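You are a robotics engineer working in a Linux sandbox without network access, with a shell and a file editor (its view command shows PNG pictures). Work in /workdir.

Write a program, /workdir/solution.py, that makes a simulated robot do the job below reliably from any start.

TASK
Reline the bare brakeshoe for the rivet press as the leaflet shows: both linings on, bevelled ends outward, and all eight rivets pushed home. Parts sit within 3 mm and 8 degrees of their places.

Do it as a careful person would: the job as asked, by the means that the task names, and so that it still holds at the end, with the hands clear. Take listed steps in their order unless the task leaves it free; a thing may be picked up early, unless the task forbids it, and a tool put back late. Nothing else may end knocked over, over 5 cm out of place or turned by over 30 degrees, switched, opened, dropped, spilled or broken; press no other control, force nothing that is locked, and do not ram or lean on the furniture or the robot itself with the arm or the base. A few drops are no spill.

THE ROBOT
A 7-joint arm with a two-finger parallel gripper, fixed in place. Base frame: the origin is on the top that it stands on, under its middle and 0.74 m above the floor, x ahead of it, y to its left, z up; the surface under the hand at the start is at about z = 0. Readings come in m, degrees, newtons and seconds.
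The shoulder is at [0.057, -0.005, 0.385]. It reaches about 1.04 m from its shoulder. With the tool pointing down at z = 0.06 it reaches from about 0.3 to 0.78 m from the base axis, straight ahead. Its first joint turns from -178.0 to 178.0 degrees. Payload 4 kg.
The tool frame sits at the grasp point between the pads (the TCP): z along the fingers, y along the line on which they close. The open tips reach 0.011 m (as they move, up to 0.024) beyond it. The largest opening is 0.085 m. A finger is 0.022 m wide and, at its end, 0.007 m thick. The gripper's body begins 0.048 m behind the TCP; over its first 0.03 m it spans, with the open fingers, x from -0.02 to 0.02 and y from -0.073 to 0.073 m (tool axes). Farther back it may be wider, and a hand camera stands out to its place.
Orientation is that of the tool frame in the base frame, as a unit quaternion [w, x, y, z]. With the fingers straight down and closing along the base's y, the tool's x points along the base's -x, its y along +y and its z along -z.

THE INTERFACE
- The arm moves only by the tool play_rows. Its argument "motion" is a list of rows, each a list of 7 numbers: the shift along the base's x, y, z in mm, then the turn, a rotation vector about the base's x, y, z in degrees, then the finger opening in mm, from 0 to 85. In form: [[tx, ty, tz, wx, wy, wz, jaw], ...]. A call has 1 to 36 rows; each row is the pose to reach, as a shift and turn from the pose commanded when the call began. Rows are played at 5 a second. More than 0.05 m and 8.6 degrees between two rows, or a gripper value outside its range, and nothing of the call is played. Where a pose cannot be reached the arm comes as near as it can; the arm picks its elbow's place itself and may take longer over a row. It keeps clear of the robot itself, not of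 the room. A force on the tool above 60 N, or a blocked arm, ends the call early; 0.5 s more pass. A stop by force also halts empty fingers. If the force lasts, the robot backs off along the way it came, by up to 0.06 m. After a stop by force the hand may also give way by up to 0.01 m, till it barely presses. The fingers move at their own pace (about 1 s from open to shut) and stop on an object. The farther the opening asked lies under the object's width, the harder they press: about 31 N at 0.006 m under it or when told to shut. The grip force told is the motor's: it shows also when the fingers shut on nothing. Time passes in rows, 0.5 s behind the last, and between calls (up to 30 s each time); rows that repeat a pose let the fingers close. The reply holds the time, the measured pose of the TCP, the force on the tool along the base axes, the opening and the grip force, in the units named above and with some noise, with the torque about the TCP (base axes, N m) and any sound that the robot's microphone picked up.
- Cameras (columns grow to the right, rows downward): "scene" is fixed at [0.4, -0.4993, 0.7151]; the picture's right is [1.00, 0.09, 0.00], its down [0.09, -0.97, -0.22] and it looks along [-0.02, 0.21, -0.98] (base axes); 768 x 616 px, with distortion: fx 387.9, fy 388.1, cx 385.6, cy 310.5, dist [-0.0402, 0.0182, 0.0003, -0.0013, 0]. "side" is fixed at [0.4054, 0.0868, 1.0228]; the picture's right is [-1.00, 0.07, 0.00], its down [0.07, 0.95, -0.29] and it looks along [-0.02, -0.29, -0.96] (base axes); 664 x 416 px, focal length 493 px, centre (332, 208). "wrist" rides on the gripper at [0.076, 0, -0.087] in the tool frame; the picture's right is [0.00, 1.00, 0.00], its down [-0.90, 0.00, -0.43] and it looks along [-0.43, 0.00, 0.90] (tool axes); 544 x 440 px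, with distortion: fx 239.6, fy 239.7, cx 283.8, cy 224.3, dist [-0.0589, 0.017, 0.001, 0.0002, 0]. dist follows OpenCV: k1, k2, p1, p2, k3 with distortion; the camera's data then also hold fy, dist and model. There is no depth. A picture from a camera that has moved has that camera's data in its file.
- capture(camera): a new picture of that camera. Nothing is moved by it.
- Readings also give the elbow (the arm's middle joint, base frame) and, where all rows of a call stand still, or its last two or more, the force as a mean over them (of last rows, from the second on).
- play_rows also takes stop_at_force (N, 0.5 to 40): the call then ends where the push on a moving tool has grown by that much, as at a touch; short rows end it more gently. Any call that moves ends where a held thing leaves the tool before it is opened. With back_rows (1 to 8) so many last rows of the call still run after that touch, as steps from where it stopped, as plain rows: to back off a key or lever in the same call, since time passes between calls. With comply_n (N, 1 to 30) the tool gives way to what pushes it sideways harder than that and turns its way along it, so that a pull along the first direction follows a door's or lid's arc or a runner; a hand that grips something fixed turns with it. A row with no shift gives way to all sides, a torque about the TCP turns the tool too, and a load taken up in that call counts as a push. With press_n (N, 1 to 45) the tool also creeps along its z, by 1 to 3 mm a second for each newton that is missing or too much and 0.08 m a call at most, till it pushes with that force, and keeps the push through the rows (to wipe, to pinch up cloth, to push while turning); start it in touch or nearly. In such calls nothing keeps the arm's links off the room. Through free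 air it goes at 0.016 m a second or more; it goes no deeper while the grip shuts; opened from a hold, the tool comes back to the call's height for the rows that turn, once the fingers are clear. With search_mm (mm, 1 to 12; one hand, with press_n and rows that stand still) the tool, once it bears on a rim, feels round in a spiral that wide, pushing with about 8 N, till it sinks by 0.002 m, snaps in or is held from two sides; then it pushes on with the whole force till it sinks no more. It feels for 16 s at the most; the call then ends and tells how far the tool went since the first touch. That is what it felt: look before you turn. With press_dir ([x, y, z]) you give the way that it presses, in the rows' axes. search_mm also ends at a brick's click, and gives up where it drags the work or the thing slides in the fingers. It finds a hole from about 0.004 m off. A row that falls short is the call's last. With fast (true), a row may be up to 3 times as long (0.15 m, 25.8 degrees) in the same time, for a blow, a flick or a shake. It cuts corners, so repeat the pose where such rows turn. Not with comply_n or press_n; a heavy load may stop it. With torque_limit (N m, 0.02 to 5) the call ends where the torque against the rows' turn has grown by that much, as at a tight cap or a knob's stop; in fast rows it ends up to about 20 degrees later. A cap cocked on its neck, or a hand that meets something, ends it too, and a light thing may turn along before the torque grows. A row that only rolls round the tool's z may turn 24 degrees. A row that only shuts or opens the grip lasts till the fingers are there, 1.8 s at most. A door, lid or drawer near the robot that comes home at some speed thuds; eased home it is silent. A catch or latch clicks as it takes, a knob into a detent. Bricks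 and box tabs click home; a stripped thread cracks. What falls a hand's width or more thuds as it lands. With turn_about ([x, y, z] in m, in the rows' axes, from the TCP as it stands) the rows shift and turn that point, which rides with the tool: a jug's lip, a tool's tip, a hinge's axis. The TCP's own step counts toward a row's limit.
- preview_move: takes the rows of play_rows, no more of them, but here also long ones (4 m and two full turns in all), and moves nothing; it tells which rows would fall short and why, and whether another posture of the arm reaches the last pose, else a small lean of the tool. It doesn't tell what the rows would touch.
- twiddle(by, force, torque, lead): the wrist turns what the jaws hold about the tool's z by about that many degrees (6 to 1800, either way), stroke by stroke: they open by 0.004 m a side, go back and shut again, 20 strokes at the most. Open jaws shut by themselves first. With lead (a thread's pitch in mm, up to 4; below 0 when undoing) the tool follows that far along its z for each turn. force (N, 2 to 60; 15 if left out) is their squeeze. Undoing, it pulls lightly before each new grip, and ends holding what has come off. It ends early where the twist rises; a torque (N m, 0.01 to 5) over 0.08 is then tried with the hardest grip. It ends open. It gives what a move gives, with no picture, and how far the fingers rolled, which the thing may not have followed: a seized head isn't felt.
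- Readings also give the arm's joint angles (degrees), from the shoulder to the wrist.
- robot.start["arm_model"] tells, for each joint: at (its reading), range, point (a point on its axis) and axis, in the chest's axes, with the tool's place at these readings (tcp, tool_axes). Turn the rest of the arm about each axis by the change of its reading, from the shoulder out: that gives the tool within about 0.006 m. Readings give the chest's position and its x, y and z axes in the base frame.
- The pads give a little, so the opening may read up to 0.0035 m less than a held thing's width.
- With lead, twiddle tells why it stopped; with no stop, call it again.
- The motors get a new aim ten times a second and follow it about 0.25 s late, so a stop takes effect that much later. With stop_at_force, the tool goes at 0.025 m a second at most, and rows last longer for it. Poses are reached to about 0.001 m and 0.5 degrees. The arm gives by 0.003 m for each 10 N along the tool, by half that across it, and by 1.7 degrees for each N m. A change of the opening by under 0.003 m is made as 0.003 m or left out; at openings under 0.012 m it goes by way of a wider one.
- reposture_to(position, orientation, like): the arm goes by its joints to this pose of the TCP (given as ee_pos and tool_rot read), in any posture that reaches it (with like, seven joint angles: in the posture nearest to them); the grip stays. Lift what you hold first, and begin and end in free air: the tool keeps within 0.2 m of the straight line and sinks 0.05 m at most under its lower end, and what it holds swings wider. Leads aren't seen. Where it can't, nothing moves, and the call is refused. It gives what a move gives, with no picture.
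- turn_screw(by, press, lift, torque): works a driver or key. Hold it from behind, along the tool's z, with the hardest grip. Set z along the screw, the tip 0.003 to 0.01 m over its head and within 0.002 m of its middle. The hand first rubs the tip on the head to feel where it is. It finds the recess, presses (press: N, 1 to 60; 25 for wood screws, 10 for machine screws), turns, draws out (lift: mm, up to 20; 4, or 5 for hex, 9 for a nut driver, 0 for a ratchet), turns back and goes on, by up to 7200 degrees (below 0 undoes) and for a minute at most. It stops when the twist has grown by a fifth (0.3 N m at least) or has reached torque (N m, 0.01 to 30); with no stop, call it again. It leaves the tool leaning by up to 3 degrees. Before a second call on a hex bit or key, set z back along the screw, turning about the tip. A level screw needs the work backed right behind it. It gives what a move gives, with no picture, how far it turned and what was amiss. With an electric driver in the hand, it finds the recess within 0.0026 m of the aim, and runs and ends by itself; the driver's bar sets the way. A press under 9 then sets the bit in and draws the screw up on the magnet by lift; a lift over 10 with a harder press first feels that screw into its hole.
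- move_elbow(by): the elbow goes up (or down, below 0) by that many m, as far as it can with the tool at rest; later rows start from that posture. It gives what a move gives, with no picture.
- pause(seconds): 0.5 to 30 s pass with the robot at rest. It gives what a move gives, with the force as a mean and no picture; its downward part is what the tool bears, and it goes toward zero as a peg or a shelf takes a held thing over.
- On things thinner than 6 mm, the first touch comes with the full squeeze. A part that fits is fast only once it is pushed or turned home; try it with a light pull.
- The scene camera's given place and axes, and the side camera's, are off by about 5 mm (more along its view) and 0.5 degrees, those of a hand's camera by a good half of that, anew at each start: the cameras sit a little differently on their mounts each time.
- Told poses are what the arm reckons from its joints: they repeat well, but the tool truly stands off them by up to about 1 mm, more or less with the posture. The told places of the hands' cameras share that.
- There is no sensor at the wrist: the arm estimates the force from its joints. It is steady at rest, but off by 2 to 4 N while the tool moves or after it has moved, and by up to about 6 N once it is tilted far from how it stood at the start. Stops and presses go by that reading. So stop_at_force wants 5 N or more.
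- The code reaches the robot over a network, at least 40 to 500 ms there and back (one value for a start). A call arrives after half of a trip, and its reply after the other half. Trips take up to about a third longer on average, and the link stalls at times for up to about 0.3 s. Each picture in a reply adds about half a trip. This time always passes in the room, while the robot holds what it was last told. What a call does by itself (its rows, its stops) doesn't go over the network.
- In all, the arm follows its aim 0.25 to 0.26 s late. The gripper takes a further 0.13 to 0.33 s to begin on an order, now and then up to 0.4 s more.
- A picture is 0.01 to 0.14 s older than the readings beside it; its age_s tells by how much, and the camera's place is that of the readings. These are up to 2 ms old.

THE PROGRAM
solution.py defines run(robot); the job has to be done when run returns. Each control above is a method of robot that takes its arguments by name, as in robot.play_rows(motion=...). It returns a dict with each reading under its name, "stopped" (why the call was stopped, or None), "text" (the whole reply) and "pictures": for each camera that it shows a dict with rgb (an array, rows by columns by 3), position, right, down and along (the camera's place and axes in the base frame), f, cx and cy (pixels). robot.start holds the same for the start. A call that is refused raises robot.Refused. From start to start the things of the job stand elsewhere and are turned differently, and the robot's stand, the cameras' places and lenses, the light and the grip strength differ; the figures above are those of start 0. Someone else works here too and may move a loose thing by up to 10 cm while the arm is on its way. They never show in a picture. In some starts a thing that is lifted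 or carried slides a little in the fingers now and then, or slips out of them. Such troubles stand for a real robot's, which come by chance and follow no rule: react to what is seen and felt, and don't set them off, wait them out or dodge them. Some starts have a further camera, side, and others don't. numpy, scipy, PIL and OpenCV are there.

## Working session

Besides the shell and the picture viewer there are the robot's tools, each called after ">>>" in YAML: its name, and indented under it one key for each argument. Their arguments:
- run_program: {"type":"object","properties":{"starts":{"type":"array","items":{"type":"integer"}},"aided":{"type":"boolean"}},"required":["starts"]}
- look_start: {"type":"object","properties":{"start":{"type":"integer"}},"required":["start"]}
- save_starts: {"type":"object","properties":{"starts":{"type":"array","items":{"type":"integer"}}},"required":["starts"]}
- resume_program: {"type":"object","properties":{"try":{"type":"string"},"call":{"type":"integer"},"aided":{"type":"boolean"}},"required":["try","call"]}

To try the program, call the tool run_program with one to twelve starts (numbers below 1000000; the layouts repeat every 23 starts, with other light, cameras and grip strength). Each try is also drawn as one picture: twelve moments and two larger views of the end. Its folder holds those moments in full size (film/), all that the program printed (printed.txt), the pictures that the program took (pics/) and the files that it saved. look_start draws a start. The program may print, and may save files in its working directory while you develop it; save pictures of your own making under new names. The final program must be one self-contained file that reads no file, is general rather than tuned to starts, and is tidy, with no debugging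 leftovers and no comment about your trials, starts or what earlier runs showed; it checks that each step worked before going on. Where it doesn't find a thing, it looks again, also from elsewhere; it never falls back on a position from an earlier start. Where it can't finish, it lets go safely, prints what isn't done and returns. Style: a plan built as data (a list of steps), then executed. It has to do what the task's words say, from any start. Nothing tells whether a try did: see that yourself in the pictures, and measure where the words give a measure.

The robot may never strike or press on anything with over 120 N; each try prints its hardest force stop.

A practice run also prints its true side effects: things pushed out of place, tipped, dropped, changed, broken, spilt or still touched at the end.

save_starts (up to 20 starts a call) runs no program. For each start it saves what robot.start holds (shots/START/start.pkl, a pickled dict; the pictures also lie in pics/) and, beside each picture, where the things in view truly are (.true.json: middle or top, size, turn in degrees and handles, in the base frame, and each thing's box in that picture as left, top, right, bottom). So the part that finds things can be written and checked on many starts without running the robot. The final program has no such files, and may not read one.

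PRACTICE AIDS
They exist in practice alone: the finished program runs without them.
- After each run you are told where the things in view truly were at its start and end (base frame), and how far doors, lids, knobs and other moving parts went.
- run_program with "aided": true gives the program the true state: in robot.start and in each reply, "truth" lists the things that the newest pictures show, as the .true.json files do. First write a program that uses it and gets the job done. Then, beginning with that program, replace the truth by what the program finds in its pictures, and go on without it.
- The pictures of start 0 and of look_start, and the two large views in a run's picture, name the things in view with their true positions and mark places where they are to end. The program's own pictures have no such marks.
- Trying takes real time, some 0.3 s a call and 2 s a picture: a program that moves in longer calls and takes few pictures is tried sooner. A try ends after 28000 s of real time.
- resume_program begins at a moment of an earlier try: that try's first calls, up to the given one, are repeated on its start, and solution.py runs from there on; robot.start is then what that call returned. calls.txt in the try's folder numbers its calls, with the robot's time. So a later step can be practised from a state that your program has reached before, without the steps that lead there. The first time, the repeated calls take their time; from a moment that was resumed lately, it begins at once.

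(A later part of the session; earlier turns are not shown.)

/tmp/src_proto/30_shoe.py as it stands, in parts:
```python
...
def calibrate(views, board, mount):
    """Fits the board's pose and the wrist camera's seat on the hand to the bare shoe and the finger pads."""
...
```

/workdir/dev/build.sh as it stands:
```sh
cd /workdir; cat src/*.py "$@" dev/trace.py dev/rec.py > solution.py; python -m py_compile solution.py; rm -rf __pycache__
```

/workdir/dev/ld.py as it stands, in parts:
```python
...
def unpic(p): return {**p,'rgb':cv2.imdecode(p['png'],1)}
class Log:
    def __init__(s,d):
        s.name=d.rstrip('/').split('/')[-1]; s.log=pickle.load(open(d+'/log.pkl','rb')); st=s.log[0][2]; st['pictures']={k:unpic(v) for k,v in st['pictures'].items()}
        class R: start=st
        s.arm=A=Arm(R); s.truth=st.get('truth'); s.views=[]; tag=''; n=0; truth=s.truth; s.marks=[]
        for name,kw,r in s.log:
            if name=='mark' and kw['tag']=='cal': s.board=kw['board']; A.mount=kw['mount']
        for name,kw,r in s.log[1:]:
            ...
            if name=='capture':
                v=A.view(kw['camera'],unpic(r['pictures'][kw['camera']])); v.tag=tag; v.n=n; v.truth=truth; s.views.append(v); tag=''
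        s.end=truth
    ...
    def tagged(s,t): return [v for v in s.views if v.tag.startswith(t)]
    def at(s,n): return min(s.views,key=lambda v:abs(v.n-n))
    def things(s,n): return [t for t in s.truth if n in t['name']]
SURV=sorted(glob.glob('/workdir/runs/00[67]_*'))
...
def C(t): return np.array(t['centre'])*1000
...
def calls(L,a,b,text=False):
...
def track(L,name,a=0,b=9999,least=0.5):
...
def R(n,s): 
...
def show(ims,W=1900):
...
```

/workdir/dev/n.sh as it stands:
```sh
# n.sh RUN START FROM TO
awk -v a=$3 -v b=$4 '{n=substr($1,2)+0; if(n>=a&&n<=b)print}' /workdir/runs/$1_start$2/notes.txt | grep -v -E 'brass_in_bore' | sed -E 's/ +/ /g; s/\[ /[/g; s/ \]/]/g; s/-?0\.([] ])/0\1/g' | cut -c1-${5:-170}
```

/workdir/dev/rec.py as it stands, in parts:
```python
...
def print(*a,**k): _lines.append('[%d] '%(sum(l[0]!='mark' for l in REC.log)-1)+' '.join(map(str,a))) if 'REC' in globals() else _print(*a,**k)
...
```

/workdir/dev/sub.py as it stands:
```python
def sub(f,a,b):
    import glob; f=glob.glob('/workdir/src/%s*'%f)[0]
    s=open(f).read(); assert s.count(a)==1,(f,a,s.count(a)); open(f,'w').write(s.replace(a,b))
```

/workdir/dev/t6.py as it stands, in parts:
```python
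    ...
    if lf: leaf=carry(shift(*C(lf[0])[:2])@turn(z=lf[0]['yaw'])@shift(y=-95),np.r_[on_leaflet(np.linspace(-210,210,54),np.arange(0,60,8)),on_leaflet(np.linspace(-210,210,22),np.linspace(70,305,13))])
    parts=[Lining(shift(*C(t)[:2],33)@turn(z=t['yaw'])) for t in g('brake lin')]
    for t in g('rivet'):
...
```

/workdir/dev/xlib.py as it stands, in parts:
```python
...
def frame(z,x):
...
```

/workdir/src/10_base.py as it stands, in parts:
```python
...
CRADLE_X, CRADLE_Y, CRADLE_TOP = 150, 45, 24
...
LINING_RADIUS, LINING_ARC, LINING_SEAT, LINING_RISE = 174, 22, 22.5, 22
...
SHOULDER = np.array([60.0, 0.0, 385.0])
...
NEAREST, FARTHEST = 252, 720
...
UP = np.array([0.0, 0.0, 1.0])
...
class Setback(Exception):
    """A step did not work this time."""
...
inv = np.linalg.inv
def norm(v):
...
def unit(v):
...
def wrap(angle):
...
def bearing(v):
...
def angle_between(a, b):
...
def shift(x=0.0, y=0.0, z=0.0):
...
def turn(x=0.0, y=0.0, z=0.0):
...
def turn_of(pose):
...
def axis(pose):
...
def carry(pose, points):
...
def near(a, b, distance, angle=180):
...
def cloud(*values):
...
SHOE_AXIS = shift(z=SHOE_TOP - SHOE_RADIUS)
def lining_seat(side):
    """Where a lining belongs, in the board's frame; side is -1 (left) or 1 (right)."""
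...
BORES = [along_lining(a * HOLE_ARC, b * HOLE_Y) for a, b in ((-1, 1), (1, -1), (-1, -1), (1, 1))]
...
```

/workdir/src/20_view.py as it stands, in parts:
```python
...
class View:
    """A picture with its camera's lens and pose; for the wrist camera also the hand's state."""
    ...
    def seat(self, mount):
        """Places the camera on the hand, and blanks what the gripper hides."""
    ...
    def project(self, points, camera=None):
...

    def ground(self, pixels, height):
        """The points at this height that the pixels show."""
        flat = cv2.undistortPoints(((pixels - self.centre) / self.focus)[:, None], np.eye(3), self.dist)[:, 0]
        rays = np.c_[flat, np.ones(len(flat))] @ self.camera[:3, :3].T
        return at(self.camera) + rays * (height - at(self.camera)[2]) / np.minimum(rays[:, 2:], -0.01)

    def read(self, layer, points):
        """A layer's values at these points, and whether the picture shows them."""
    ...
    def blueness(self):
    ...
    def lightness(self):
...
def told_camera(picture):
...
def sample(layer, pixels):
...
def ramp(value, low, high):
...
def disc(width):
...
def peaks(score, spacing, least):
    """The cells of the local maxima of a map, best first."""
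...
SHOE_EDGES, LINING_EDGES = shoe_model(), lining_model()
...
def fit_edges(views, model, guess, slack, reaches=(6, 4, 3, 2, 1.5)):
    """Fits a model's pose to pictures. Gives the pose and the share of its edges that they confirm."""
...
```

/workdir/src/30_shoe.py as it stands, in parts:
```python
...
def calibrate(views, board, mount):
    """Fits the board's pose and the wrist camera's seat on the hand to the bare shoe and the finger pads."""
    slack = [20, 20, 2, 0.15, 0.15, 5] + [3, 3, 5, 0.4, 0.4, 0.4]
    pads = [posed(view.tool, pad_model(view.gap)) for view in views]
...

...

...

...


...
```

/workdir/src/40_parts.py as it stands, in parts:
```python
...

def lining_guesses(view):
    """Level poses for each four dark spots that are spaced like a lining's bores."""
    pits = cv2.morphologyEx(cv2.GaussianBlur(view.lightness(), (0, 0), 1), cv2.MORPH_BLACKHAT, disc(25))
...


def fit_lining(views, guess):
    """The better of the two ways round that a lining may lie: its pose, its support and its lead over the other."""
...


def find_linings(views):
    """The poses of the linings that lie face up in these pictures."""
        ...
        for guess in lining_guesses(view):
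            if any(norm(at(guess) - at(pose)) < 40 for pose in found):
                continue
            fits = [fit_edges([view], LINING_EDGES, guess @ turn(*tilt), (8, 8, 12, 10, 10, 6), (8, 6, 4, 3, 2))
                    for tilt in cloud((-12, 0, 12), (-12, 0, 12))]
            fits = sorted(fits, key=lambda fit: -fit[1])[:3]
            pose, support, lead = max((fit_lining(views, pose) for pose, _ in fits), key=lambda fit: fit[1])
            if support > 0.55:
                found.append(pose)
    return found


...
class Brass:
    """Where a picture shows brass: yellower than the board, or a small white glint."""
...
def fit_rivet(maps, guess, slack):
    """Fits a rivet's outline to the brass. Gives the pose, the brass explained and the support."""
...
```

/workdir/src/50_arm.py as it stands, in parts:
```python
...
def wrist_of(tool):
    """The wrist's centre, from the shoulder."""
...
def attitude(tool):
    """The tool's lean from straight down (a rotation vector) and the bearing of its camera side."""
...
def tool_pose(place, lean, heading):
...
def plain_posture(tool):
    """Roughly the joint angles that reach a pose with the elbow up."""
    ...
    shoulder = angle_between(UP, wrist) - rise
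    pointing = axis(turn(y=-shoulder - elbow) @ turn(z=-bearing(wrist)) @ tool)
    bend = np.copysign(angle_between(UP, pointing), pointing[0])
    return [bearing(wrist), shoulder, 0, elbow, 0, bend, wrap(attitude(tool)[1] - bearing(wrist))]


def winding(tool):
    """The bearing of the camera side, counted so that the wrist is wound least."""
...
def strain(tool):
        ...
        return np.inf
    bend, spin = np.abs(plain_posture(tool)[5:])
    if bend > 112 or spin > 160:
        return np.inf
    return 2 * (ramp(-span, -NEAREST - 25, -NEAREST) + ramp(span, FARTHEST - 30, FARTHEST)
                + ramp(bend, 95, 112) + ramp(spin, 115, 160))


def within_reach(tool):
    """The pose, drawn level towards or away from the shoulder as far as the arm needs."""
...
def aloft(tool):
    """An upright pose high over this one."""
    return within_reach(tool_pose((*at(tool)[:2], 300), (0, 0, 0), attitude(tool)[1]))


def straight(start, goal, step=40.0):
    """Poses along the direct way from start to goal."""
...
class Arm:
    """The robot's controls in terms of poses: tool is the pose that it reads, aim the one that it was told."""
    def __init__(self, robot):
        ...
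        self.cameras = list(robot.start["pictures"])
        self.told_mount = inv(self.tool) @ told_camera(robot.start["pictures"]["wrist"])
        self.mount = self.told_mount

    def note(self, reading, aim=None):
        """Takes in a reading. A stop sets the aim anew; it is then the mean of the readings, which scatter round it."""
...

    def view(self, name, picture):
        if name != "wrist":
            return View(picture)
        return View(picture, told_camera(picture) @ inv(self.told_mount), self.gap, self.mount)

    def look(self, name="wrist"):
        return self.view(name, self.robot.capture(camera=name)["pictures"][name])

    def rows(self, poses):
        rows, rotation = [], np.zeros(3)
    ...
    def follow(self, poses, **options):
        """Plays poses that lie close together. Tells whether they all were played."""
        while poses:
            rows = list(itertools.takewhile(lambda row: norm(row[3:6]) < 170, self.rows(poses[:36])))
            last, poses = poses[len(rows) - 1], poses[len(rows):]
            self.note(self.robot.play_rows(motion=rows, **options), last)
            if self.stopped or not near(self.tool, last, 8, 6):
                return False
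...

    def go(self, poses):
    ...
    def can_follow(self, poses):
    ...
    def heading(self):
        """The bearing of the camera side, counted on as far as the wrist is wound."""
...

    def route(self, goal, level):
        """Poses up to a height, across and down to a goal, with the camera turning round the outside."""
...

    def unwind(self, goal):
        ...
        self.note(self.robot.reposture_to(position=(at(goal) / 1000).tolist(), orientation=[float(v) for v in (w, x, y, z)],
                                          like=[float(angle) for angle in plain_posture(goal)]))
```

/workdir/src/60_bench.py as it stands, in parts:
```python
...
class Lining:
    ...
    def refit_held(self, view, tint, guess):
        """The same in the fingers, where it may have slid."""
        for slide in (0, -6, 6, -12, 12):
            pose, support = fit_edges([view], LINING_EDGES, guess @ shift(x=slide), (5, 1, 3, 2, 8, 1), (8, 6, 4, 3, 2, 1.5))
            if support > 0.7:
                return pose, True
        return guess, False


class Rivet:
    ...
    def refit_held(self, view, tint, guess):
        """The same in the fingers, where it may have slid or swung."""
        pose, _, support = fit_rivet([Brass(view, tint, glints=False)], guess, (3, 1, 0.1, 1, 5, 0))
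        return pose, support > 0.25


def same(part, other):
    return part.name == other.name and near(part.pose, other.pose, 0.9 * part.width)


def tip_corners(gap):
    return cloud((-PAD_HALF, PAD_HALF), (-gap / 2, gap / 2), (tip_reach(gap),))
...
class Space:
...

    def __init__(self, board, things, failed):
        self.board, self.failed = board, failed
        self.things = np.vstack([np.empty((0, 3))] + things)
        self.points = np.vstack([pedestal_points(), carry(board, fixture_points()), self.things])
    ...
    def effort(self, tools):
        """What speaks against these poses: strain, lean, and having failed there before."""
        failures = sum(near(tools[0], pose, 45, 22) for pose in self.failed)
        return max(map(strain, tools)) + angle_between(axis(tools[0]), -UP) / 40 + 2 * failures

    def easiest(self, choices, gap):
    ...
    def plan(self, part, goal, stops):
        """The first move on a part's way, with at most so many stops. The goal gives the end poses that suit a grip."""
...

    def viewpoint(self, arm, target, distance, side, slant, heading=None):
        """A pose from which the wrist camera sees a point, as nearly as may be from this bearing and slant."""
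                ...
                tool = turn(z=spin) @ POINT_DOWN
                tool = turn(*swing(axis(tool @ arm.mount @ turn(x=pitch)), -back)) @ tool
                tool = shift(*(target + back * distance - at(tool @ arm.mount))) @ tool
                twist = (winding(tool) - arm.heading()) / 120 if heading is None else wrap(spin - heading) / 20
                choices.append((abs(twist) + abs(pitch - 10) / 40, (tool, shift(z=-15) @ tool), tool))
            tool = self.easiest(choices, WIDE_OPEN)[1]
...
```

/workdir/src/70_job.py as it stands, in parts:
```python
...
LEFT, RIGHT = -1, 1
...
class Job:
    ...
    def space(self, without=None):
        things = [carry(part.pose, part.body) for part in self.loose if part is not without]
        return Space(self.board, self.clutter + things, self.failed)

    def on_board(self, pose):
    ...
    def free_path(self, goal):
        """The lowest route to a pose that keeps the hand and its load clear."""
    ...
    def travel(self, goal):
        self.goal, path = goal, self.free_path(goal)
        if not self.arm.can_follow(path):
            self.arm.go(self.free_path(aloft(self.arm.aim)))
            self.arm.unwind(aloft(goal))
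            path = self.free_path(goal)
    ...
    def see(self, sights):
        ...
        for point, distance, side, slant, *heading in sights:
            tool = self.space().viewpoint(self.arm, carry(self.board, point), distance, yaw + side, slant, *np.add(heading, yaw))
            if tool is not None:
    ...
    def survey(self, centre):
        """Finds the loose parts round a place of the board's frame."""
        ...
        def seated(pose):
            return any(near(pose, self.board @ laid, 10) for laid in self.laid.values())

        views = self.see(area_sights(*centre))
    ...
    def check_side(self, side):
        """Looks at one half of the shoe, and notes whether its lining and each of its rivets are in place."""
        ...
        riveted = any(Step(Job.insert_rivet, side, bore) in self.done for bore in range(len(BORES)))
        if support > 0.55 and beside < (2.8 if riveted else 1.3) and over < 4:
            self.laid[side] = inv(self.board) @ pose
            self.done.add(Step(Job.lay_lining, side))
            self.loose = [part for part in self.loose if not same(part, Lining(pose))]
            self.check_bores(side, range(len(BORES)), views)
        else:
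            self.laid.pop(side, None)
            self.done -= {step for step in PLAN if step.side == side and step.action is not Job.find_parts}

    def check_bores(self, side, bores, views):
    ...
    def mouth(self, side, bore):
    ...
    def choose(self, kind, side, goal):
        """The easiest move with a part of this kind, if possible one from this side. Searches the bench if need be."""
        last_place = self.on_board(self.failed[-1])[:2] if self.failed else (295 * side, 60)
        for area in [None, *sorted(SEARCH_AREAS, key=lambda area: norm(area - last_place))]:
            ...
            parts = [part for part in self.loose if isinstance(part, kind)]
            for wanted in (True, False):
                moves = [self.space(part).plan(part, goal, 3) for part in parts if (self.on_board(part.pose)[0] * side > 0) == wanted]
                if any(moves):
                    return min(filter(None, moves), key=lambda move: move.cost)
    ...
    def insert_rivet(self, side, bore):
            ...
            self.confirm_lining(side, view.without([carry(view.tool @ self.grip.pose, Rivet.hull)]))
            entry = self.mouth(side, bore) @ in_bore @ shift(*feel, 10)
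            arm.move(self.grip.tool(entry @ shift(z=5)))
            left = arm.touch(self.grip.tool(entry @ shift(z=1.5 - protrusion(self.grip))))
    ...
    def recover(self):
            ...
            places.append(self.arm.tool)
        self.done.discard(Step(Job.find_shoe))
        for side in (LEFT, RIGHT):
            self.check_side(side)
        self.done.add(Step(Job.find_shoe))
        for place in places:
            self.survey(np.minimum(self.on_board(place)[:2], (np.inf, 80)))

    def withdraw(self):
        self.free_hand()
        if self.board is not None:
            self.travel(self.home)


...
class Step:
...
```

```bash
cd /workdir && cat > dev/t9.py <<'EOF'
exec(open('dev/ld.py').read())
old=Arm.view
for s in (3,0,2,8):
  for mode in (0,1):
    Arm.view=old if not mode else (lambda self,name,p: View(p) if name!='wrist' else View(p,self.tool,self.gap,self.mount))
    L=R(11,s); vs=[v for v in L.views if v.tool is not None and 6<=v.n<=19]
    b,m,sup=calibrate(vs,L.board,L.arm.told_mount); t=L.things('brakeshoe')[0]; T=shift(*C(t)[:2])@turn(z=t['yaw'])
    for v in L.views:
        if v.tool is not None: v.seat(m)
    print(s,mode,'board',at(inv(T)@b),turn_of(inv(T)@b),'mount',at(m),'sup %.3f'%sup)
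    for a,c in ((20,295),(32,-295)):
        vs=[v for v in L.views if a<=v.n<a+12]; maps=[Brass(v,L.tint) for v in vs]; e=[]
        for r in L.things('rivet'):
            if r['tilt']<10 and carry(inv(T),C(r))[0]*c>0:
                p=fit_rivet(maps,shift(*C(r))@shift(z=10),(4,4,2,1,1,0)); e.append(np.r_[carry(inv(T),at(p[0]))-carry(inv(T),C(r))-10*UP,p[2]])
        print('     ',np.mean(e,0),np.std(e,0))
L=R(11,0); cs=[c for c in L.log if c[0]!='mark']
for v in L.views:
    if v.tool is not None:
        d=at(told_camera(cs[v.n][2]['pictures']['wrist'])@inv(L.arm.told_mount))-at(v.tool)
        if abs(d[2])>1: print(v.n,d); calls(L,v.n-2,v.n-1)
EOF
OMP_NUM_THREADS=1 python dev/t9.py
```

```text
3 0 board [ 1.19  0.23 -0.63] [-0.07 -0.1  -0.18] mount [ 76.37  -2.85 -87.35] sup 0.917
      [ 1.37  0.29 -0.35  0.88] [0.11 0.03 0.19 0.03]
      [ 1.32  0.5  -0.72  0.98] [0.22 0.21 0.36 0.07]
3 1 board [-0.3   0.48 -0.66] [-0.04  0.    0.14] mount [ 76.19  -1.91 -87.39] sup 0.910
      [ 0.08  0.14 -0.64  0.89] [0.23 0.16 0.22 0.03]
      [ 0.31  0.36 -0.26  0.97] [0.2  0.12 0.42 0.07]
0 0 board [-1.13 -0.2  -1.01] [-0.03  0.05  0.13] mount [ 76.45   1.43 -91.1 ] sup 0.924
      [-1.16  0.14 -0.16  0.97] [0.02 0.07 0.52 0.04]
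      [-1.17 -0.37 -0.27  0.97] [0.15 0.06 0.42 0.04]
0 1 board [-0.13 -0.07 -0.56] [-0.05 -0.    0.16] mount [ 77.25   1.46 -91.44] sup 0.926
      [-0.07  0.42 -0.11  0.96] [0.01 0.19 0.55 0.05]
      [-0.25  0.11  0.02  0.97] [0.24 0.08 0.32 0.04]
2 0 board [-0.06 -0.22 -1.  ] [0.08 0.35 0.16] mount [ 76.72  -1.02 -86.16] sup 0.884
      [0.3  0.12 0.31 0.89] [0.22 0.2  0.31 0.02]
      [ 0.46 -0.09 -0.67  0.85] [0.2  0.2  0.27 0.04]
2 1 board [-0.24 -0.04 -0.05] [ 0.03  0.23 -0.28] mount [ 77.4   -0.06 -86.64] sup 0.902
      [0.37 0.17 1.04 0.87] [0.25 0.21 0.26 0.04]
      [ 0.12  0.22 -0.27  0.85] [0.21 0.19 0.32 0.04]
8 0 board [-0.45 -0.59 -0.49] [-0.09  0.04  0.09] mount [ 74.75  -3.57 -86.06] sup 0.922
      [-0.82 -0.47  0.66  0.9 ] [0.1  0.29 0.44 0.03]
      [-0.68 -0.45 -1.11  0.96] [0.07 0.09 0.05 0.03]
8 1 board [ 0.41 -0.16 -0.4 ] [-0.    0.01  0.18] mount [ 74.09  -4.45 -86.03] sup 0.901
      [-0.12 -0.03  0.48  0.91] [0.17 0.26 0.48 0.04]
      [-0.03 -0.16 -0.8   0.95] [0.11 0.1  0.11 0.03]
118 [-0.86  2.5  -3.65]
116 play_rows 25 [135.  -84.   -7.1  57.9  23.6 155.5  23. ] [ 641.4 -364.   112. ] [0.3, 0.3, -1.4] 0.0227 164.2 False
117 play_rows 7 [ 33.8 -21.  -29.7  -0.3   9.3  41.4  23. ] [ 677.1 -386.    85. ] [0.0, -0.8, -0.3] 0.0227 166.2 False
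```

```bash
cd /workdir && sh dev/n.sh 011 8 140 400 200 | grep -v -E 'check_side|confirm_shoe|choose>survey' | sed -E 's/(survey[^:]*:.{60}).*/\1/'; python - <<'EOF'
exec(open('dev/ld.py').read())
L=R(11,8); print([j['range'] for j in L.log[0][2]['arm_model']['joints']]); cs=[c for c in L.log if c[0]!='mark']
for n in (146,147,148,149,150,325,329,333,335,336,337,394,395,396):
    nm,kw,r=cs[n]; print(n,nm,r.get('ee_pos'),r.get('joint angles'),[l[:330] for l in r['text'].split('\n') if 'short' in l])
L=R(11,2); cs=[c for c in L.log if c[0]!='mark']
for n in (395,397,399,400):
    nm,kw,r=cs[n]; print(n,nm,r.get('ee_pos'),r.get('joint angles'),np.round(kw['motion'][-1]))
EOF
```

```text
[147] !! preview_move None None ['would fall short: row 26, 27, 28 (row 26: joint 6, 7 at its end (1 is at the shoulder); short by 0.003 m and 9.0 degrees; another posture of the arm reaches the last 
[149] travel>unwind [42. 20 -1. 103. 0 57. 103.]
[151] recover>survey [0 80]: r[-1 113 35]1 r[-339 86 33]1 r[-289 137 33]1 r[-333 179 33]
[151] == STEP lay lining left t=168
[151] fetch>choose lining at [231.8 -29.1 35.4] tilt 1 cost 4.1 lam 18 w56 stop None j [48. 51. 0 142. 0 12. 45.]
[154] refit>fit_edges [1.3 0.3 0.4] [-0.4 0.6 0.1] sup 0.88
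[156] pick_up>touch False left 0.0
[157] pick_up>grip 44 gap 56.0
[161] refit_held>fit_edges [-0.1 -0.8 -0.5] [-0.1 -0.2 0.3] sup 0.81
[164] refit_held>fit_edges [0 0 0.1] [0.2 0.3 0] sup 0.78
[166] lower>touch True left 20.2
[174] lay lining left: the lining does not lie on its holes
[199] recover>survey [-26. -4.]: r[-1 112 34]0 r[-339 86 33]1 r[-289 137 33]1 r[-333 179 33]
[199] == STEP lay lining left t=215
[321] lay lining left: no lining is within reach
[336] !! preview_move None None ["would fall short: row 9, 10, 11, 12, 13, 14, 15, 16, 17, 18, 19, 20, 21, 22, 23, 24, 25, 26, 27, 28 (row 9: the arm would meet the robot's body; short by 0.028 m and 
[337] lay lining left: it found no way there; nothing moved
[362] recover>survey [24. -85.]: r[332 53 35]1 r[345 97 35]1 r[310 188 23]0 r[-339 87 35]1 r
[362] == STEP insert rivet 1 left t=395
[362] fetch>choose rivet at [-0.9 112. 34.8] tilt 1 cost 1.2 lam 22 w12 stop None j [54. 60 0 83. 0 56. 31.]
[365] refit>fit_rivet [-1.1 0.4 0] [0 0 0] gain 372 sup 0.93
[367] pick_up>touch False left 0.1
[368] pick_up>grip 0 gap 12.5
[372] refit_held>fit_rivet [1.4 1. 0] [-1.6 -1.3 0] gain 455 sup 0.85
[372] confirm_lining>fit_edges [0.1 2.5 -0.5] [-0.4 -0.1 0.4] sup 0.64
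[374] insert_rivet>touch False left 2.2
[376] == STEP push rivet 1 left t=418
[379] push_rivet>touch True left 23.5
[381] push_rivet>touch True left 10.9
[384] confirm_lining>fit_edges [0.1 -1.9 0] [-0.3 0.5 0.4] sup 0.55
[384] == STEP insert rivet 2 left t=432
[384] fetch>choose rivet at [-288.5 136.2 33.7] tilt 1 cost 1.9 lam 22 w12 stop None j [71. 75. 0 45. 0 59. 97.]
[387] refit>fit_rivet [-0.5 0.2 0] [0 0 0] gain 384 sup 0.98
[389] pick_up>touch False left 0.1
[390] pick_up>grip 0 gap 12.5
[395] refit_held>fit_rivet [1.2 0.8 0] [-1.9 0.4 0] gain 452 sup 0.91
[395] confirm_lining>fit_edges [-0.7 1.4 -2.] [-0.8 -0.3 0.4] sup 0.53
[396] insert rivet 2 left: the arm fell short
[400] free_hand>touch True left 14.6Traceback (most recent call last):
  File "<stdin>", line 2, in <module>
KeyError: 'joints'
```

```bash
cd /workdir && sh dev/n.sh 011 8 57 139 130 | grep -E 'check_side|touch|insert|lay'; python - <<'EOF'
exec(open('dev/ld.py').read())
L=R(11,8); print(str(L.log[0][2]['arm_model'])[:1500]); cs=[c for c in L.log if c[0]!='mark']
for n in (145,147,148,149,150,334,336,337,394,396):
    nm,kw,r=cs[n]; print(n,nm,r.get('ee_pos'),r.get('joint angles'),np.round(kw.get('motion',[0])[-1]))
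L=R(11,2); cs=[c for c in L.log if c[0]!='mark']
for n in (395,397,399,400):
    nm,kw,r=cs[n]; print(n,nm,r.get('ee_pos'),r.get('joint angles'),np.round(kw['motion'][-1]))
EOF
```

```text
[58] lower>touch True left 10.1
[66] check_side>fit_lining [-0.3 1.1 1.3] [-0.2 -0.5 0] sup 0.89 lead 0.24
[66] check_side>misfit 1.44 1.57
[66] lay lining left: the lining does not lie on its holes
[73] check_side>fit_lining [-0.4 1. 1.] [-0.1 -0.6 0] sup 0.87 lead 0.22
[73] check_side>misfit 1.28 1.44
[79] check_side>fit_lining [-2.7 -1. -6.7] [-6.8 0.2 178.6] sup 0.42 lead 0.03
[79] check_side>misfit 72.62 22.15
[91] == STEP insert rivet 1 left t=92
[96] pick_up>touch False left 0.1
[104] insert_rivet>touch True left 6.0
[107] insert rivet 1 left: the lining is not where it was
[111] free_hand>touch True left 15.5
[119] check_side>fit_lining [-0.1 0.9 1.2] [-0.1 -0.4 0] sup 0.87 lead 0.24
[119] check_side>misfit 1.42 1.44
[125] check_side>fit_lining [-3.1 1.2 -6.5] [7.1 -0.2 -178.7] sup 0.43 lead 0.05
[125] check_side>misfit 72.77 22.12
{'at': [93.6, 24.12, -5.97, 86.74, 2.58, 69.32, 79.99], 'range': [[-175.0, 175.0], [-126.0, 126.0], [-175.0, 175.0], [2.0, 145.0], [-175.0, 175.0], [-117.0, 117.0], [-175.0, 175.0]], 'point': [[0.06, 0.0, -0.1283], [0.0654, 0.0003, 0.0], [0.0663, 0.0866, 0.192], [0.0546, 0.1714, 0.3843], [0.0146, 0.3624, 0.3108], [-0.0027, 0.4599, 0.2733], [-0.0029, 0.4597, 0.1059]], 'axis': [[0.0, 0.0, 1.0], [-0.998, -0.0628, 0.0], [0.0257, -0.4079, -0.9127], [-0.9867, -0.1571, 0.0425], [0.1619, -0.9212, 0.3539], [-0.9849, -0.173, 0.0005], [0.0003, 0.0009, 1.0]], 'slides': [False, False, False, False, False, False, False], 'tcp': [-0.003, 0.4596, -0.0362], 'tool_axes': [[-1.0, 0.0008, 0.0003], [0.0008, 1.0, -0.0009], [-0.0003, -0.0009, -1.0]]}
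145 play_rows [0.3463, 0.2944, 0.1451] [74.7, 40.7, 48.1, 135.6, -104.2, 37.3, 13.5] [-14. -50.  -8.  27.  -3. -26.  85.]
147 preview_move None None [ 11. -18.  -1. -33. -67. 177.  85.]
148 play_rows [0.3462, 0.2936, 0.2997] [93.8, 36.6, 76.1, 104.2, -37.9, 70.2, -52.6] [  0.   0. 155. -19.  11.   0.  85.]
149 reposture_to [0.3577, 0.2764, 0.2999] [41.9, 19.8, -1.0, 103.2, 0.4, 56.9, 103.4] 0
150 play_rows [0.3573, 0.2758, 0.1449] [13.6, 36.7, -25.5, 133.7, -10.7, -7.3, 125.2] [  -0.   -0. -156.   22.   -9.   -0.   85.]
334 play_rows [0.1803, 0.3063, 0.1675] [140.6, 53.2, 76.1, 137.2, -66.0, 30.4, -59.8] [-71.  28. -22.   5. -29. -23.  85.]
336 preview_move None None [-124. -467.  -18.  -10.   -2.  116.   85.]
337 play_rows [0.1801, 0.3061, 0.2995] [129.8, 42.6, 99.9, 118.2, -43.5, 75.6, -55.2] [ -0.  -0. 133.  -4.  25.   0.  85.]
394 play_rows [0.2836, 0.4565, 0.1214] [81.8, 68.9, 52.0, 66.4, -47.7, 89.8, -89.9] [-29. -42.   3. -14.  -5. -56.   0.]
396 play_rows [0.2834, 0.4552, 0.1195] [81.4, 68.9, 51.5, 66.6, -47.9, 89.7, -89.2] [-1. -7. -8. -0.  1. -0.  0.]
395 play_rows [0.3761, 0.2442, 0.0656] [1.8, 60.3, -3.4, 129.3, 74.9, -43.7, 13.9] [ 0. -0. 28.  0.  0.  0.  0.]
397 play_rows [0.3788, 0.2988, 0.0736] [79.1, 74.5, 51.0, 75.5, 152.4, -77.0, -126.5] [  2.  54.   8. -81.   5.  -4.   0.]
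399 preview_move None None [   0.  -39.   -4.    0.   17. -167.    0.]
400 play_rows [0.3785, 0.2981, 0.3001] [81.3, 32.1, 58.8, 98.8, 150.2, -66.6, -109.9] [  0.   0. 227.  36.  -4.   0.   0.]
```

```bash
cd /workdir && sh dev/n.sh 011 8 100 107 130; python - <<'EOF'
exec(open('dev/sub.py').read())
sub(50,'''        return View(picture, told_camera(picture) @ inv(self.told_mount), self.gap, self.mount)
''','''        return View(picture, self.tool, self.gap, self.mount)
''')
exec(open('dev/ld.py').read())
L=R(11,8); M=R(11,3)
show([v.rgb for v in L.views if 186<=v.n<=199][:4]+[M.at(215).rgb,M.at(229).rgb],1700)
track(M,'brake lin',190,230)
EOF
```

```text
[102] refit_held>fit_rivet [-1.1 0.8 0] [-2.4 -1.7 0] gain 470 sup 0.93
[102] confirm_lining>fit_edges [-1.1 -2.7 2.5] [0.2 0.3 -0.2] sup 0.59
[104] insert_rivet>touch True left 6.0
[107] refit_held>fit_rivet [0 0.3 0] [-1.3 -0.2 0] gain 468 sup 0.94
[107] confirm_lining>fit_edges [-0.8 -0.5 1.5] [0 0.3 -0.4] sup 0.64
[107] insert rivet 1 left: the lining is not where it was
190 play_rows brake lining [264. -35.  50.] 0 -90.0
192 play_rows brake lining [  83. -102.   22.] 11 -31.0
225 play_rows brake lining [  84. -102.   22.] 11 -30.0
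226 play_rows brake lining [  84. -102.   50.] 11 -30.0
228 play_rows brake lining [-61. -84. 135.] 8 90.0
229 capture brake lining [-61. -85. 135.] 8 90.0
230 play_rows brake lining [-62. -85. 162.] 8 90.0
```

View /workdir/view/a.png

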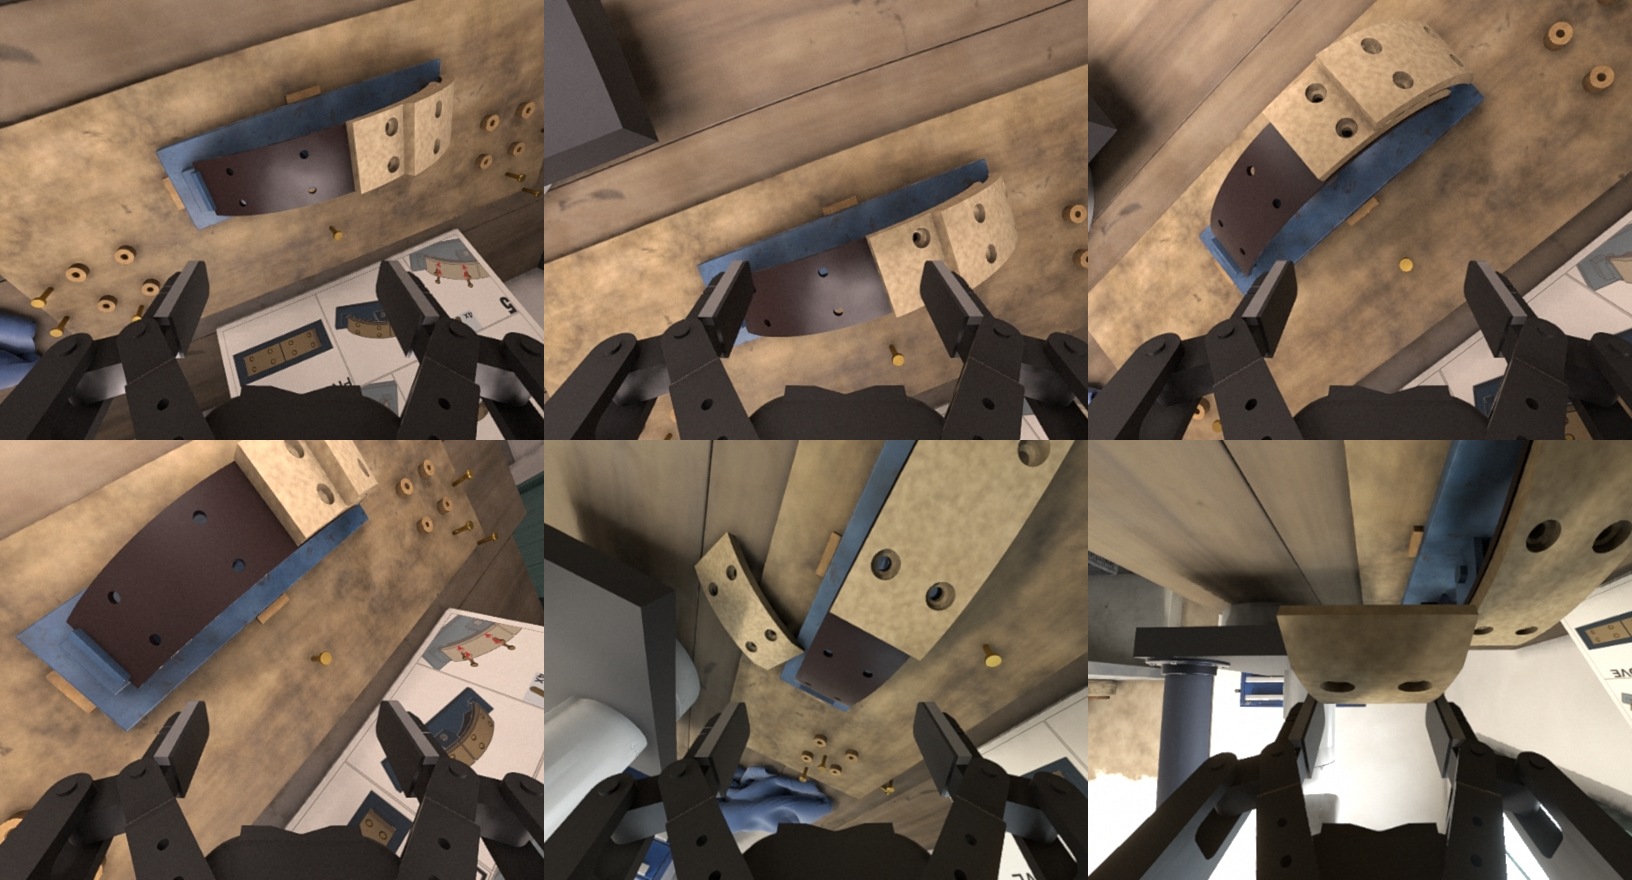

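```bash
cd /workdir && python - <<'EOF'
exec(open('dev/sub.py').read())
sub(30,'[20, 20, 2, 0.15, 0.15, 5]','[20, 20, 2, 0, 0, 5]')
sub(50,'''        self.told_mount = inv(self.tool) @ told_camera(robot.start["pictures"]["wrist"])
        self.mount = self.told_mount
''','''        self.mount = inv(self.tool) @ told_camera(robot.start["pictures"]["wrist"])
''')
sub(50,'''    def view(self, name, picture):
        if name != "wrist":
            return View(picture)
        return View(picture, self.tool, self.gap, self.mount)

    def look(self, name="wrist"):
        return self.view(name, self.robot.capture(camera=name)["pictures"][name])
''','''    def look(self, name="wrist"):
        picture = self.robot.capture(camera=name)["pictures"][name]
        return View(picture, self.tool, self.gap, self.mount) if name == "wrist" else View(picture)
''')
sub(50,'''self.rows(poses[:36])))
''','''self.rows(poses[:35])))
''')
sub(50,'''motion=rows, **options), last)
''','''motion=rows + rows[-1:], **options), last)
            if not self.stopped and not near(self.tool, last, 1.4, 1):
                self.note(self.robot.pause(seconds=0.6), last)
''')
sub(50,'''    pointing = axis(turn(y=-shoulder - elbow) @ turn(z=-bearing(wrist)) @ tool)
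    bend = np.copysign(angle_between(UP, pointing), pointing[0])
    return [bearing(wrist), shoulder, 0, elbow, 0, bend, wrap(attitude(tool)[1] - bearing(wrist))]
''','''    hand = turn(y=-shoulder - elbow) @ turn(z=-bearing(wrist)) @ tool
    roll = (bearing(axis(hand)) + 90) % 180 - 90
    bend = np.copysign(angle_between(UP, axis(hand)), axis(hand)[0])
    spin = bearing(-(turn(y=-bend) @ turn(z=-roll) @ hand)[:3, 0])
    return np.array([bearing(wrist), shoulder, 0, elbow, -roll, bend, -spin])
''')
sub(50,'''    bend, spin = np.abs(plain_posture(tool)[5:])
    if bend > 112 or spin > 160:
        return np.inf
    return 2 * (ramp(-span, -NEAREST - 25, -NEAREST) + ramp(span, FARTHEST - 30, FARTHEST)
                + ramp(bend, 95, 112) + ramp(spin, 115, 160))
''','''    bend, spin = plain_posture(tool)[5:]
    wound = abs(wrap(attitude(tool)[1] - bearing(wrist_of(tool))))
    if abs(bend) > 112 or wound > 160:
        return np.inf
    return (2 * ramp(-span, -NEAREST - 25, -NEAREST) + 2 * ramp(span, FARTHEST - 30, FARTHEST)
            + 2 * ramp(bend, 95, 112) + ramp(-bend, -12, 20) + 2 * ramp(max(wound, abs(spin)), 115, 160))
''')
sub(50,'''    """An upright pose high over this one."""
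    return within_reach(tool_pose((*at(tool)[:2], 300), (0, 0, 0), attitude(tool)[1]))
''','''    """An upright pose in free air and close to the robot, where the wrist is nearly straight."""
    return tool_pose((*(SHOULDER[:2] + 300 * unit(wrist_of(tool)[:2])), 240), (0, 0, 0), attitude(tool)[1])
''')
sub(50,'''    def route(self''','''    def twisted(self):
        return abs(self.joints[2]) > 60 or abs(self.joints[4]) > 125

    def route(self''')
sub(50,'like=[float(angle) for angle in plain_posture(goal)]))','like=plain_posture(goal).tolist()))')
sub(60,'''    def __init__(self, board, things, failed):
        self.board, self.failed = board, failed
''','''    def __init__(self, board, things, failed, heading):
        self.board, self.failed, self.heading = board, failed, heading
''')
sub(60,'''strain, lean, and having failed there before."""
''','''strain, lean, a long turn, and having failed there before."""
''')
sub(60,'''        return max(map(strain, tools)) + angle_between(axis(tools[0]), -UP) / 40 + 2 * failures
''','''        lean, twist = angle_between(axis(tools[0]), -UP), abs(winding(tools[0]) - self.heading)
        return max(map(strain, tools)) + lean / 40 + twist / 200 + 2 * failures
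''')
sub(60,'def viewpoint(self, arm, target','def viewpoint(self, mount, target')
sub(60,'axis(tool @ arm.mount @','axis(tool @ mount @')
sub(60,'at(tool @ arm.mount)','at(tool @ mount)')
sub(60,'''                twist = (winding(tool) - arm.heading()) / 120 if heading is None else wrap(spin - heading) / 20
                choices.append((abs(twist) + abs''','''                astray = 0 if heading is None else abs(wrap(spin - heading))
                choices.append((astray / 20 + abs''')
sub(60,'''        """The same in the fingers, where it may have slid."""
        for slide in (0, -6, 6, -12, 12):
            pose, support = fit_edges([view], LINING_EDGES, guess @ shift(x=slide), (5, 1, 3, 2, 8, 1), (8, 6, 4, 3, 2, 1.5))
            if support > 0.7:
                return pose, True
        return guess, False
''','''        """The same in the fingers, where it may have slid or swung."""
        fits = []
        for slide, lean in itertools.product((0, -7, 7, -14, 14), (0, -8, 8, -16, 16, -24, 24)):
            start = guess @ turn(y=lean) @ shift(x=slide)
            fits.append(fit_edges([view], LINING_EDGES, start, (5, 1, 3, 2, 8, 1), (8, 6, 4, 3, 2, 1.5)))
            if fits[-1][1] > 0.78:
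                break
        pose, support = max(fits, key=lambda fit: fit[1])
        return pose, support > 0.55
''')
sub(60,'''        """The same in the fingers, where it may have slid or swung."""
        pose, _, support = fit_rivet([Brass(view, tint, glints=False)], guess, (3, 1, 0.1, 1, 5, 0))
        return pose, support > 0.25
''','''        """The same in the fingers, where it may have slid or swung. A swing can't be told from straight beside it."""
        maps = [Brass(view, tint, glints=False)]
        pose, _, support = fit_rivet(maps, guess, (3, 1, 0, 0.2, 5, 0))
        if angle_between(axis(pose), axis(guess)) < 6 or angle_between(axis(guess), at(view.camera) - at(guess)) > 66:
            pose, _, support = fit_rivet(maps, guess, (3, 1, 0, 0.2, 0, 0))
        return pose, support > 0.25
''')
sub(70,'self.clutter + things, self.failed)','self.clutter + things, self.failed, self.arm.heading())')
sub(70,'viewpoint(self.arm, carry','viewpoint(self.arm.mount, carry')
sub(70,'''        if not self.arm.can_follow(path):
            self.arm.go(self.free_path(aloft(self.arm.aim)))
''','''        if self.arm.twisted() and not near(self.arm.aim, goal, 60, 45) or not self.arm.can_follow(path):
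            if not self.arm.follow(self.free_path(aloft(self.arm.aim))) and self.arm.stopped:
                raise Setback(self.arm.stopped)
''')
sub(70,'''            return any(near(pose, self.board @ laid, 10) for laid in self.laid.values())
''','''            radius = norm(at(inv(self.board @ SHOE_AXIS) @ pose))
            return abs(radius - LINING_RADIUS) < 6 and any(near(pose, self.board @ laid, 80) for laid in self.laid.values())
''')
sub(70,'''        if support > 0.55 and beside < (2.8 if riveted else 1.3) and over < 4:
''','''        self.loose = [part for part in self.loose if support < 0.55 or not same(part, Lining(pose))]
        if support > 0.55 and beside < (2.8 if riveted else 1.8) and over < 4:
''')
sub(70,'''            self.loose = [part for part in self.loose if not same(part, Lining(pose))]
''','')
sub(70,'''            self.laid.pop(side, None)
''','''            self.laid.pop(side, None)
            self.loose += [Lining(pose)] if support > 0.55 else []
''')
sub(70,'''            for wanted in (True, False):
                moves = [self.space(part).plan(part, goal, 3) for part in parts if (self.on_board(part.pose)[0] * side > 0) == wanted]
''','''            for _, group in itertools.groupby(sorted(parts, key=rank), rank):
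                moves = [self.space(part).plan(part, goal, 3) for part in group]
''')
sub(70,'''        """The easiest move with a part of this kind, if possible one from this side. Searches the bench if need be."""
''','''        """The easiest move with a part of this kind: one on the shoe, else one from this side. Searches if need be."""
        def rank(part):
            x, _, z = self.on_board(part.pose)
            return z < 60, x * side < -CRADLE_X

''')
sub(70,'''            entry = self.mouth(side, bore) @ in_bore @ shift(*feel, 10)
''','''            to_hole = at(inv(self.laid[side] @ BORES[bore]) @ lining_seat(side) @ BORES[bore])[:2]
            entry = self.mouth(side, bore) @ shift(*to_hole / 2) @ in_bore @ shift(*feel, 10)
''')
sub(70,'''        self.done.discard(Step(Job.find_shoe))
        for side in (LEFT, RIGHT):
            self.check_side(side)
        self.done.add(Step(Job.find_shoe))
        for place in places:
            self.survey(np.minimum(self.on_board(place)[:2], (np.inf, 80)))
''','''        for place in places:
            self.survey(np.minimum(self.on_board(place)[:2], (np.inf, 80)))
        self.done.discard(Step(Job.find_shoe))
        for side in (LEFT, RIGHT):
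            if norm((self.on_board(places[0]) - at(lining_seat(side)))[:2]) < 130:
                self.check_side(side)
        self.done.add(Step(Job.find_shoe))
''')
sub(40,open('src/40_parts.py').read().split('def lining_guesses(view):\n')[1].split('def fit_lining')[0],'''    """Poses for each four dark spots that are spaced like a lining's bores."""
    pits = cv2.morphologyEx(cv2.GaussianBlur(view.lightness(), (0, 0), 1), cv2.MORPH_BLACKHAT, disc(31))
    tan = cv2.blur(ramp(-view.blueness(), 0.03, 0.13), (31, 31)) > 0.6
    spots = np.array(peaks(cv2.GaussianBlur(pits, (0, 0), 3) * view.open * tan, 15, 0.2)[:50], float).reshape(-1, 2)[:, ::-1]
    pairs = [(a, b) for a, b in itertools.combinations(spots, 2) if 16 < norm(b - a) < 80]
    bores = np.array([at(BORES[k]) for k in (2, 0, 1, 3)])
    for (a, b), (c, d) in itertools.combinations(pairs, 2):
        c, d = (c, d) if (b - a) @ (d - c) > 0 else (d, c)
        along, across = (c + d - a - b) / 2, (b + d - a - c) / 2
        area = along[1] * across[0] - along[0] * across[1]
        if norm(b - a - d + c) < 0.4 * norm(across) and 1.2 < abs(area) / (across @ across) < 3.4:
            rays = view.rays(np.array([a, b, c, d] if area > 0 else [b, a, d, c]))
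            _, turns, places, errors = cv2.solvePnPGeneric(bores, rays, np.eye(3), None, flags=cv2.SOLVEPNP_IPPE)
            for rotation, place, error in zip(turns, places, np.ravel(errors)):
                pose = view.camera @ shift(*place.ravel()) @ turn(*np.degrees(rotation.ravel()))
                if error * view.focus[0] < 2 and 0 < at(pose)[2] < 135 and axis(pose)[2] > 0.4:
                    yield pose


''')
sub(40,'''            if any(norm(at(guess) - at(pose)) < 40 for pose in found):
                continue
            fits = [fit_edges([view], LINING_EDGES, guess @ turn(*tilt), (8, 8, 12, 10, 10, 6), (8, 6, 4, 3, 2))
                    for tilt in cloud((-12, 0, 12), (-12, 0, 12))]
            fits = sorted(fits, key=lambda fit: -fit[1])[:3]
            pose, support, lead = max((fit_lining(views, pose) for pose, _ in fits), key=lambda fit: fit[1])
            if support > 0.55:
                found.append(pose)
''','''            if any(near(guess, pose, 40) for pose in found):
                continue
            level = shift(*at(guess)) @ turn(z=bearing(guess[:3, 0]))
            fits = [fit_edges([view], LINING_EDGES, start, (8, 8, 12, 10, 10, 6), (8, 6, 4, 3, 2)) for start in (guess, level)]
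            fits = [fit_lining(views, pose) for pose, support in fits if support > 0.45]
            pose, support, _ = max(fits, key=lambda fit: fit[1], default=(None, 0, 0))
            if support > 0.55:
                found.append(pose)
''')
sub(20,'''    def ground(self, pixels, height):
        """The points at this height that the pixels show."""
        flat = cv2.undistortPoints(((pixels - self.centre) / self.focus)[:, None], np.eye(3), self.dist)[:, 0]
        rays = np.c_[flat, np.ones(len(flat))] @ self.camera[:3, :3].T
        return at(self.camera) + rays * (height - at(self.camera)[2]) / np.minimum(rays[:, 2:], -0.01)
''','''    def rays(self, pixels):
        """The slopes of the pixels' rays in the camera's frame."""
        return cv2.undistortPoints(((pixels - self.centre) / self.focus)[:, None], np.eye(3), self.dist)[:, 0]
''')
s=open('dev/ld.py').read()
s=s.replace("s.arm=A=Arm(R);","s.arm=A=Arm(R); A.told_mount=A.mount;").replace("v=A.view(kw['camera'],unpic(r['pictures'][kw['camera']]));","p=unpic(r['pictures'][kw['camera']]); v=View(p,A.tool,A.gap,A.mount) if kw['camera']=='wrist' else View(p);")
open('dev/ld.py','w').write(s)
EOF
cat > dev/t10.py <<'EOF'
# lining finder on the survey logs
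exec(open('dev/ld.py').read())
for d in SURV:
    L=Log(d); vs=L.tagged('survey'); out=[]
    for grp in (vs[:len(vs)//2],vs[len(vs)//2:]):
        t0=time.time(); F=find_linings(grp); dt=time.time()-t0
        G=[[min(norm(at(g)-C(t)) for t in L.things('brake lin'))<40 for g in lining_guesses(v)] for v in grp]
        for p in F:
            t=min(L.things('brake lin'),key=lambda t:norm(C(t)-at(p))); out.append('%.1f/%.0f'%(norm(carry(p,(0,0,-11))-C(t)),wrap(bearing(p[:3,0])-t['yaw'])))
        out.append('(%s %.1fs)'%(' '.join('%d/%d'%(sum(g),len(g)) for g in G),dt))
    print(L.name,*out)
EOF
OMP_NUM_THREADS=1 python dev/t10.py
```

```text
006_start16 (0/0 0/0 0/0 0/0 0.8s) (0/0 0/0 0/0 0/0 0.4s)
006_start3 (0/0 0/0 0/0 0/0 0.8s) (0/0 0/0 0/0 0/0 0.7s)
007_start0 (0/0 0/0 0/0 0/0 0.7s) (0/0 0/0 0/0 0/0 0.5s)
007_start1 (0/0 0/0 0/0 0/0 0.6s) (0/0 0/0 0/0 0/0 0.6s)
007_start10 (0/0 0/0 0/0 0/0 0.7s) (0/0 0/0 0/0 0/0 0.8s)
007_start12 (0/0 0/0 0/0 0/0 0.5s) (0/0 0/0 0/0 0/0 0.5s)
007_start19 (0/0 0/0 0/0 0/0 0.9s) (0/0 0/0 0/0 0/0 0.8s)
007_start21 (0/0 0/0 0/0 0/0 0.7s) (0/0 0/0 0/0 0/0 0.5s)
007_start4 (0/0 0/0 0/0 0/0 0.8s) (0/0 0/0 0/0 0/0 0.5s)
007_start7 (0/0 0/0 0/0 0/0 0.8s) (0/0 0/0 0/0 0/0 0.6s)
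```

```bash
cd /workdir && python - <<'EOF'
exec(open('dev/ld.py').read())
L=Log(SURV[2]); v=L.tagged('survey')[0]; t=min(L.things('brake lin'),key=lambda t:norm(C(t)-at(v.camera))); P=shift(*C(t))@turn(z=t['yaw'])@shift(z=11)
bores=np.array([at(BORES[k]) for k in (2,0,1,3)]); px=v.project(carry(P,bores)); print(px,cv2.__version__)
pits = cv2.morphologyEx(cv2.GaussianBlur(v.lightness(), (0, 0), 1), cv2.MORPH_BLACKHAT, disc(31)); tan = cv2.blur(ramp(-v.blueness(), 0.03, 0.13), (31, 31))
print(sample(tan,px),sample(cv2.GaussianBlur(pits,(0,0),3),px),peaks(cv2.GaussianBlur(pits, (0, 0), 3) * v.open * (tan>.6), 15, 0.2)[:6])
for k in (1,240):
  r=cv2.solvePnPGeneric(bores,v.rays(px.round())*k,np.diag([k,k,1.]),None,flags=cv2.SOLVEPNP_IPPE); print(r[3].ravel(),[at(v.camera@shift(*p.ravel())) for p in r[2]],[axis(v.camera@turn(*np.degrees(p.ravel()))) for p in r[1]],at(P))
EOF
```

```text
[[249.2  218.58]
 [225.94 196.05]
 [299.4  169.61]
 [278.52 144.96]] 4.12.0
[1. 1. 1. 1.] [0.99 1.14 0.91 1.02] [(np.int64(195), np.int64(227)), (np.int64(146), np.int64(277)), (np.int64(217), np.int64(250)), (np.int64(170), np.int64(298)), (np.int64(138), np.int64(175)), (np.int64(88), np.int64(124))]
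[0.12 0.12] [array([ 116.66, -229.4 ,   30.08]), array([ 116.14, -230.34,   29.52])] [array([-0.3 ,  0.45, -0.84]), array([ 0.32,  0.21, -0.92])] [ 116. -230.   34.]
[28.34 29.12] [array([ 116.66, -229.4 ,   30.08]), array([ 116.14, -230.34,   29.52])] [array([-0.3 ,  0.45, -0.84]), array([ 0.32,  0.21, -0.92])] [ 116. -230.   34.]
```

```bash
cd /workdir && python - <<'EOF'
exec(open('dev/sub.py').read())
sub(40,'for k in (2, 0, 1, 3)])','for k in (2, 0, 1, 3)]) * (1, 1, 0)')
sub(40,'turn(*np.degrees(rotation.ravel()))','turn(*np.degrees(rotation.ravel())) @ shift(z=5)')
EOF
OMP_NUM_THREADS=1 python dev/t10.py
```

```text
006_start16 0.6/-0 (5/39 1/36 1/50 2/25 4.6s) 0.5/-0 (2/10 0/18 0/16 0/19 2.1s)
006_start3 1.1/0 (2/30 0/40 1/47 3/38 4.3s) 1.5/1 (6/56 0/30 0/13 0/18 3.1s)
007_start0 1.1/0 (3/18 0/48 0/12 0/16 2.7s) 1.8/0 (3/19 0/43 0/16 0/5 2.2s)
007_start1 1.9/0 (5/11 1/20 0/43 6/21 2.3s) 1.7/0 (8/19 2/15 0/25 0/22 2.1s)
007_start10 0.4/-0 (7/25 3/30 0/30 2/14 2.5s) 1.1/-0 (6/16 3/13 0/16 0/18 2.0s)
007_start12 2.7/1 (2/33 2/23 3/33 4/30 3.0s) 2.7/0 (3/21 1/24 0/25 0/6 2.4s)
007_start19 0.4/0 (3/41 0/40 1/32 5/24 6.2s) 0.1/0 (3/37 1/51 2/21 1/12 3.9s)
007_start21 0.9/0 (2/28 0/20 0/36 0/20 2.6s) 1.9/-0 (2/12 0/18 0/7 0/7 1.2s)
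007_start4 0.8/-0 (7/34 3/20 1/43 1/30 2.9s) 2.6/0 (3/9 0/5 0/9 0/9 1.0s)
007_start7 1.3/0 (3/32 0/18 0/31 2/27 3.3s) 2.0/1 (2/17 1/40 0/20 0/12 2.5s)
```

```bash
cd /workdir && sh dev/build.sh && cat > dev/s.py <<'EOF'
# summary of a run: s.py RUN
exec(open('/workdir/dev/ld.py').read())
import re
for d in sorted(glob.glob('/workdir/runs/%s_*'%sys.argv[1]),key=lambda d:int(d.split('start')[1])):
    N=open(d+'/notes.txt').read().split('\n'); tries=''; k=0; push=[]
    for l in N:
        if 'insert_rivet>touch' in l: k+=1
        if 'STEP' in l and k: tries+='%x'%k; k=0
    print('---',d.split('_')[-1],'feels',tries,'unwinds',sum('unwind' in l for l in N),'relays',sum('put_down>survey' in l for l in N),'misfit',[l.split()[2] for l in N if 'misfit' in l and float(l.split()[2])<20][:8])
    for l in N:
        if l and '>' not in l[:40] and '== STEP' not in l and 'preview_move' not in l and not ('!!' in l and 'left the tool' in l): print('   ',l[:150])
EOF
```

```text
(no output)
```

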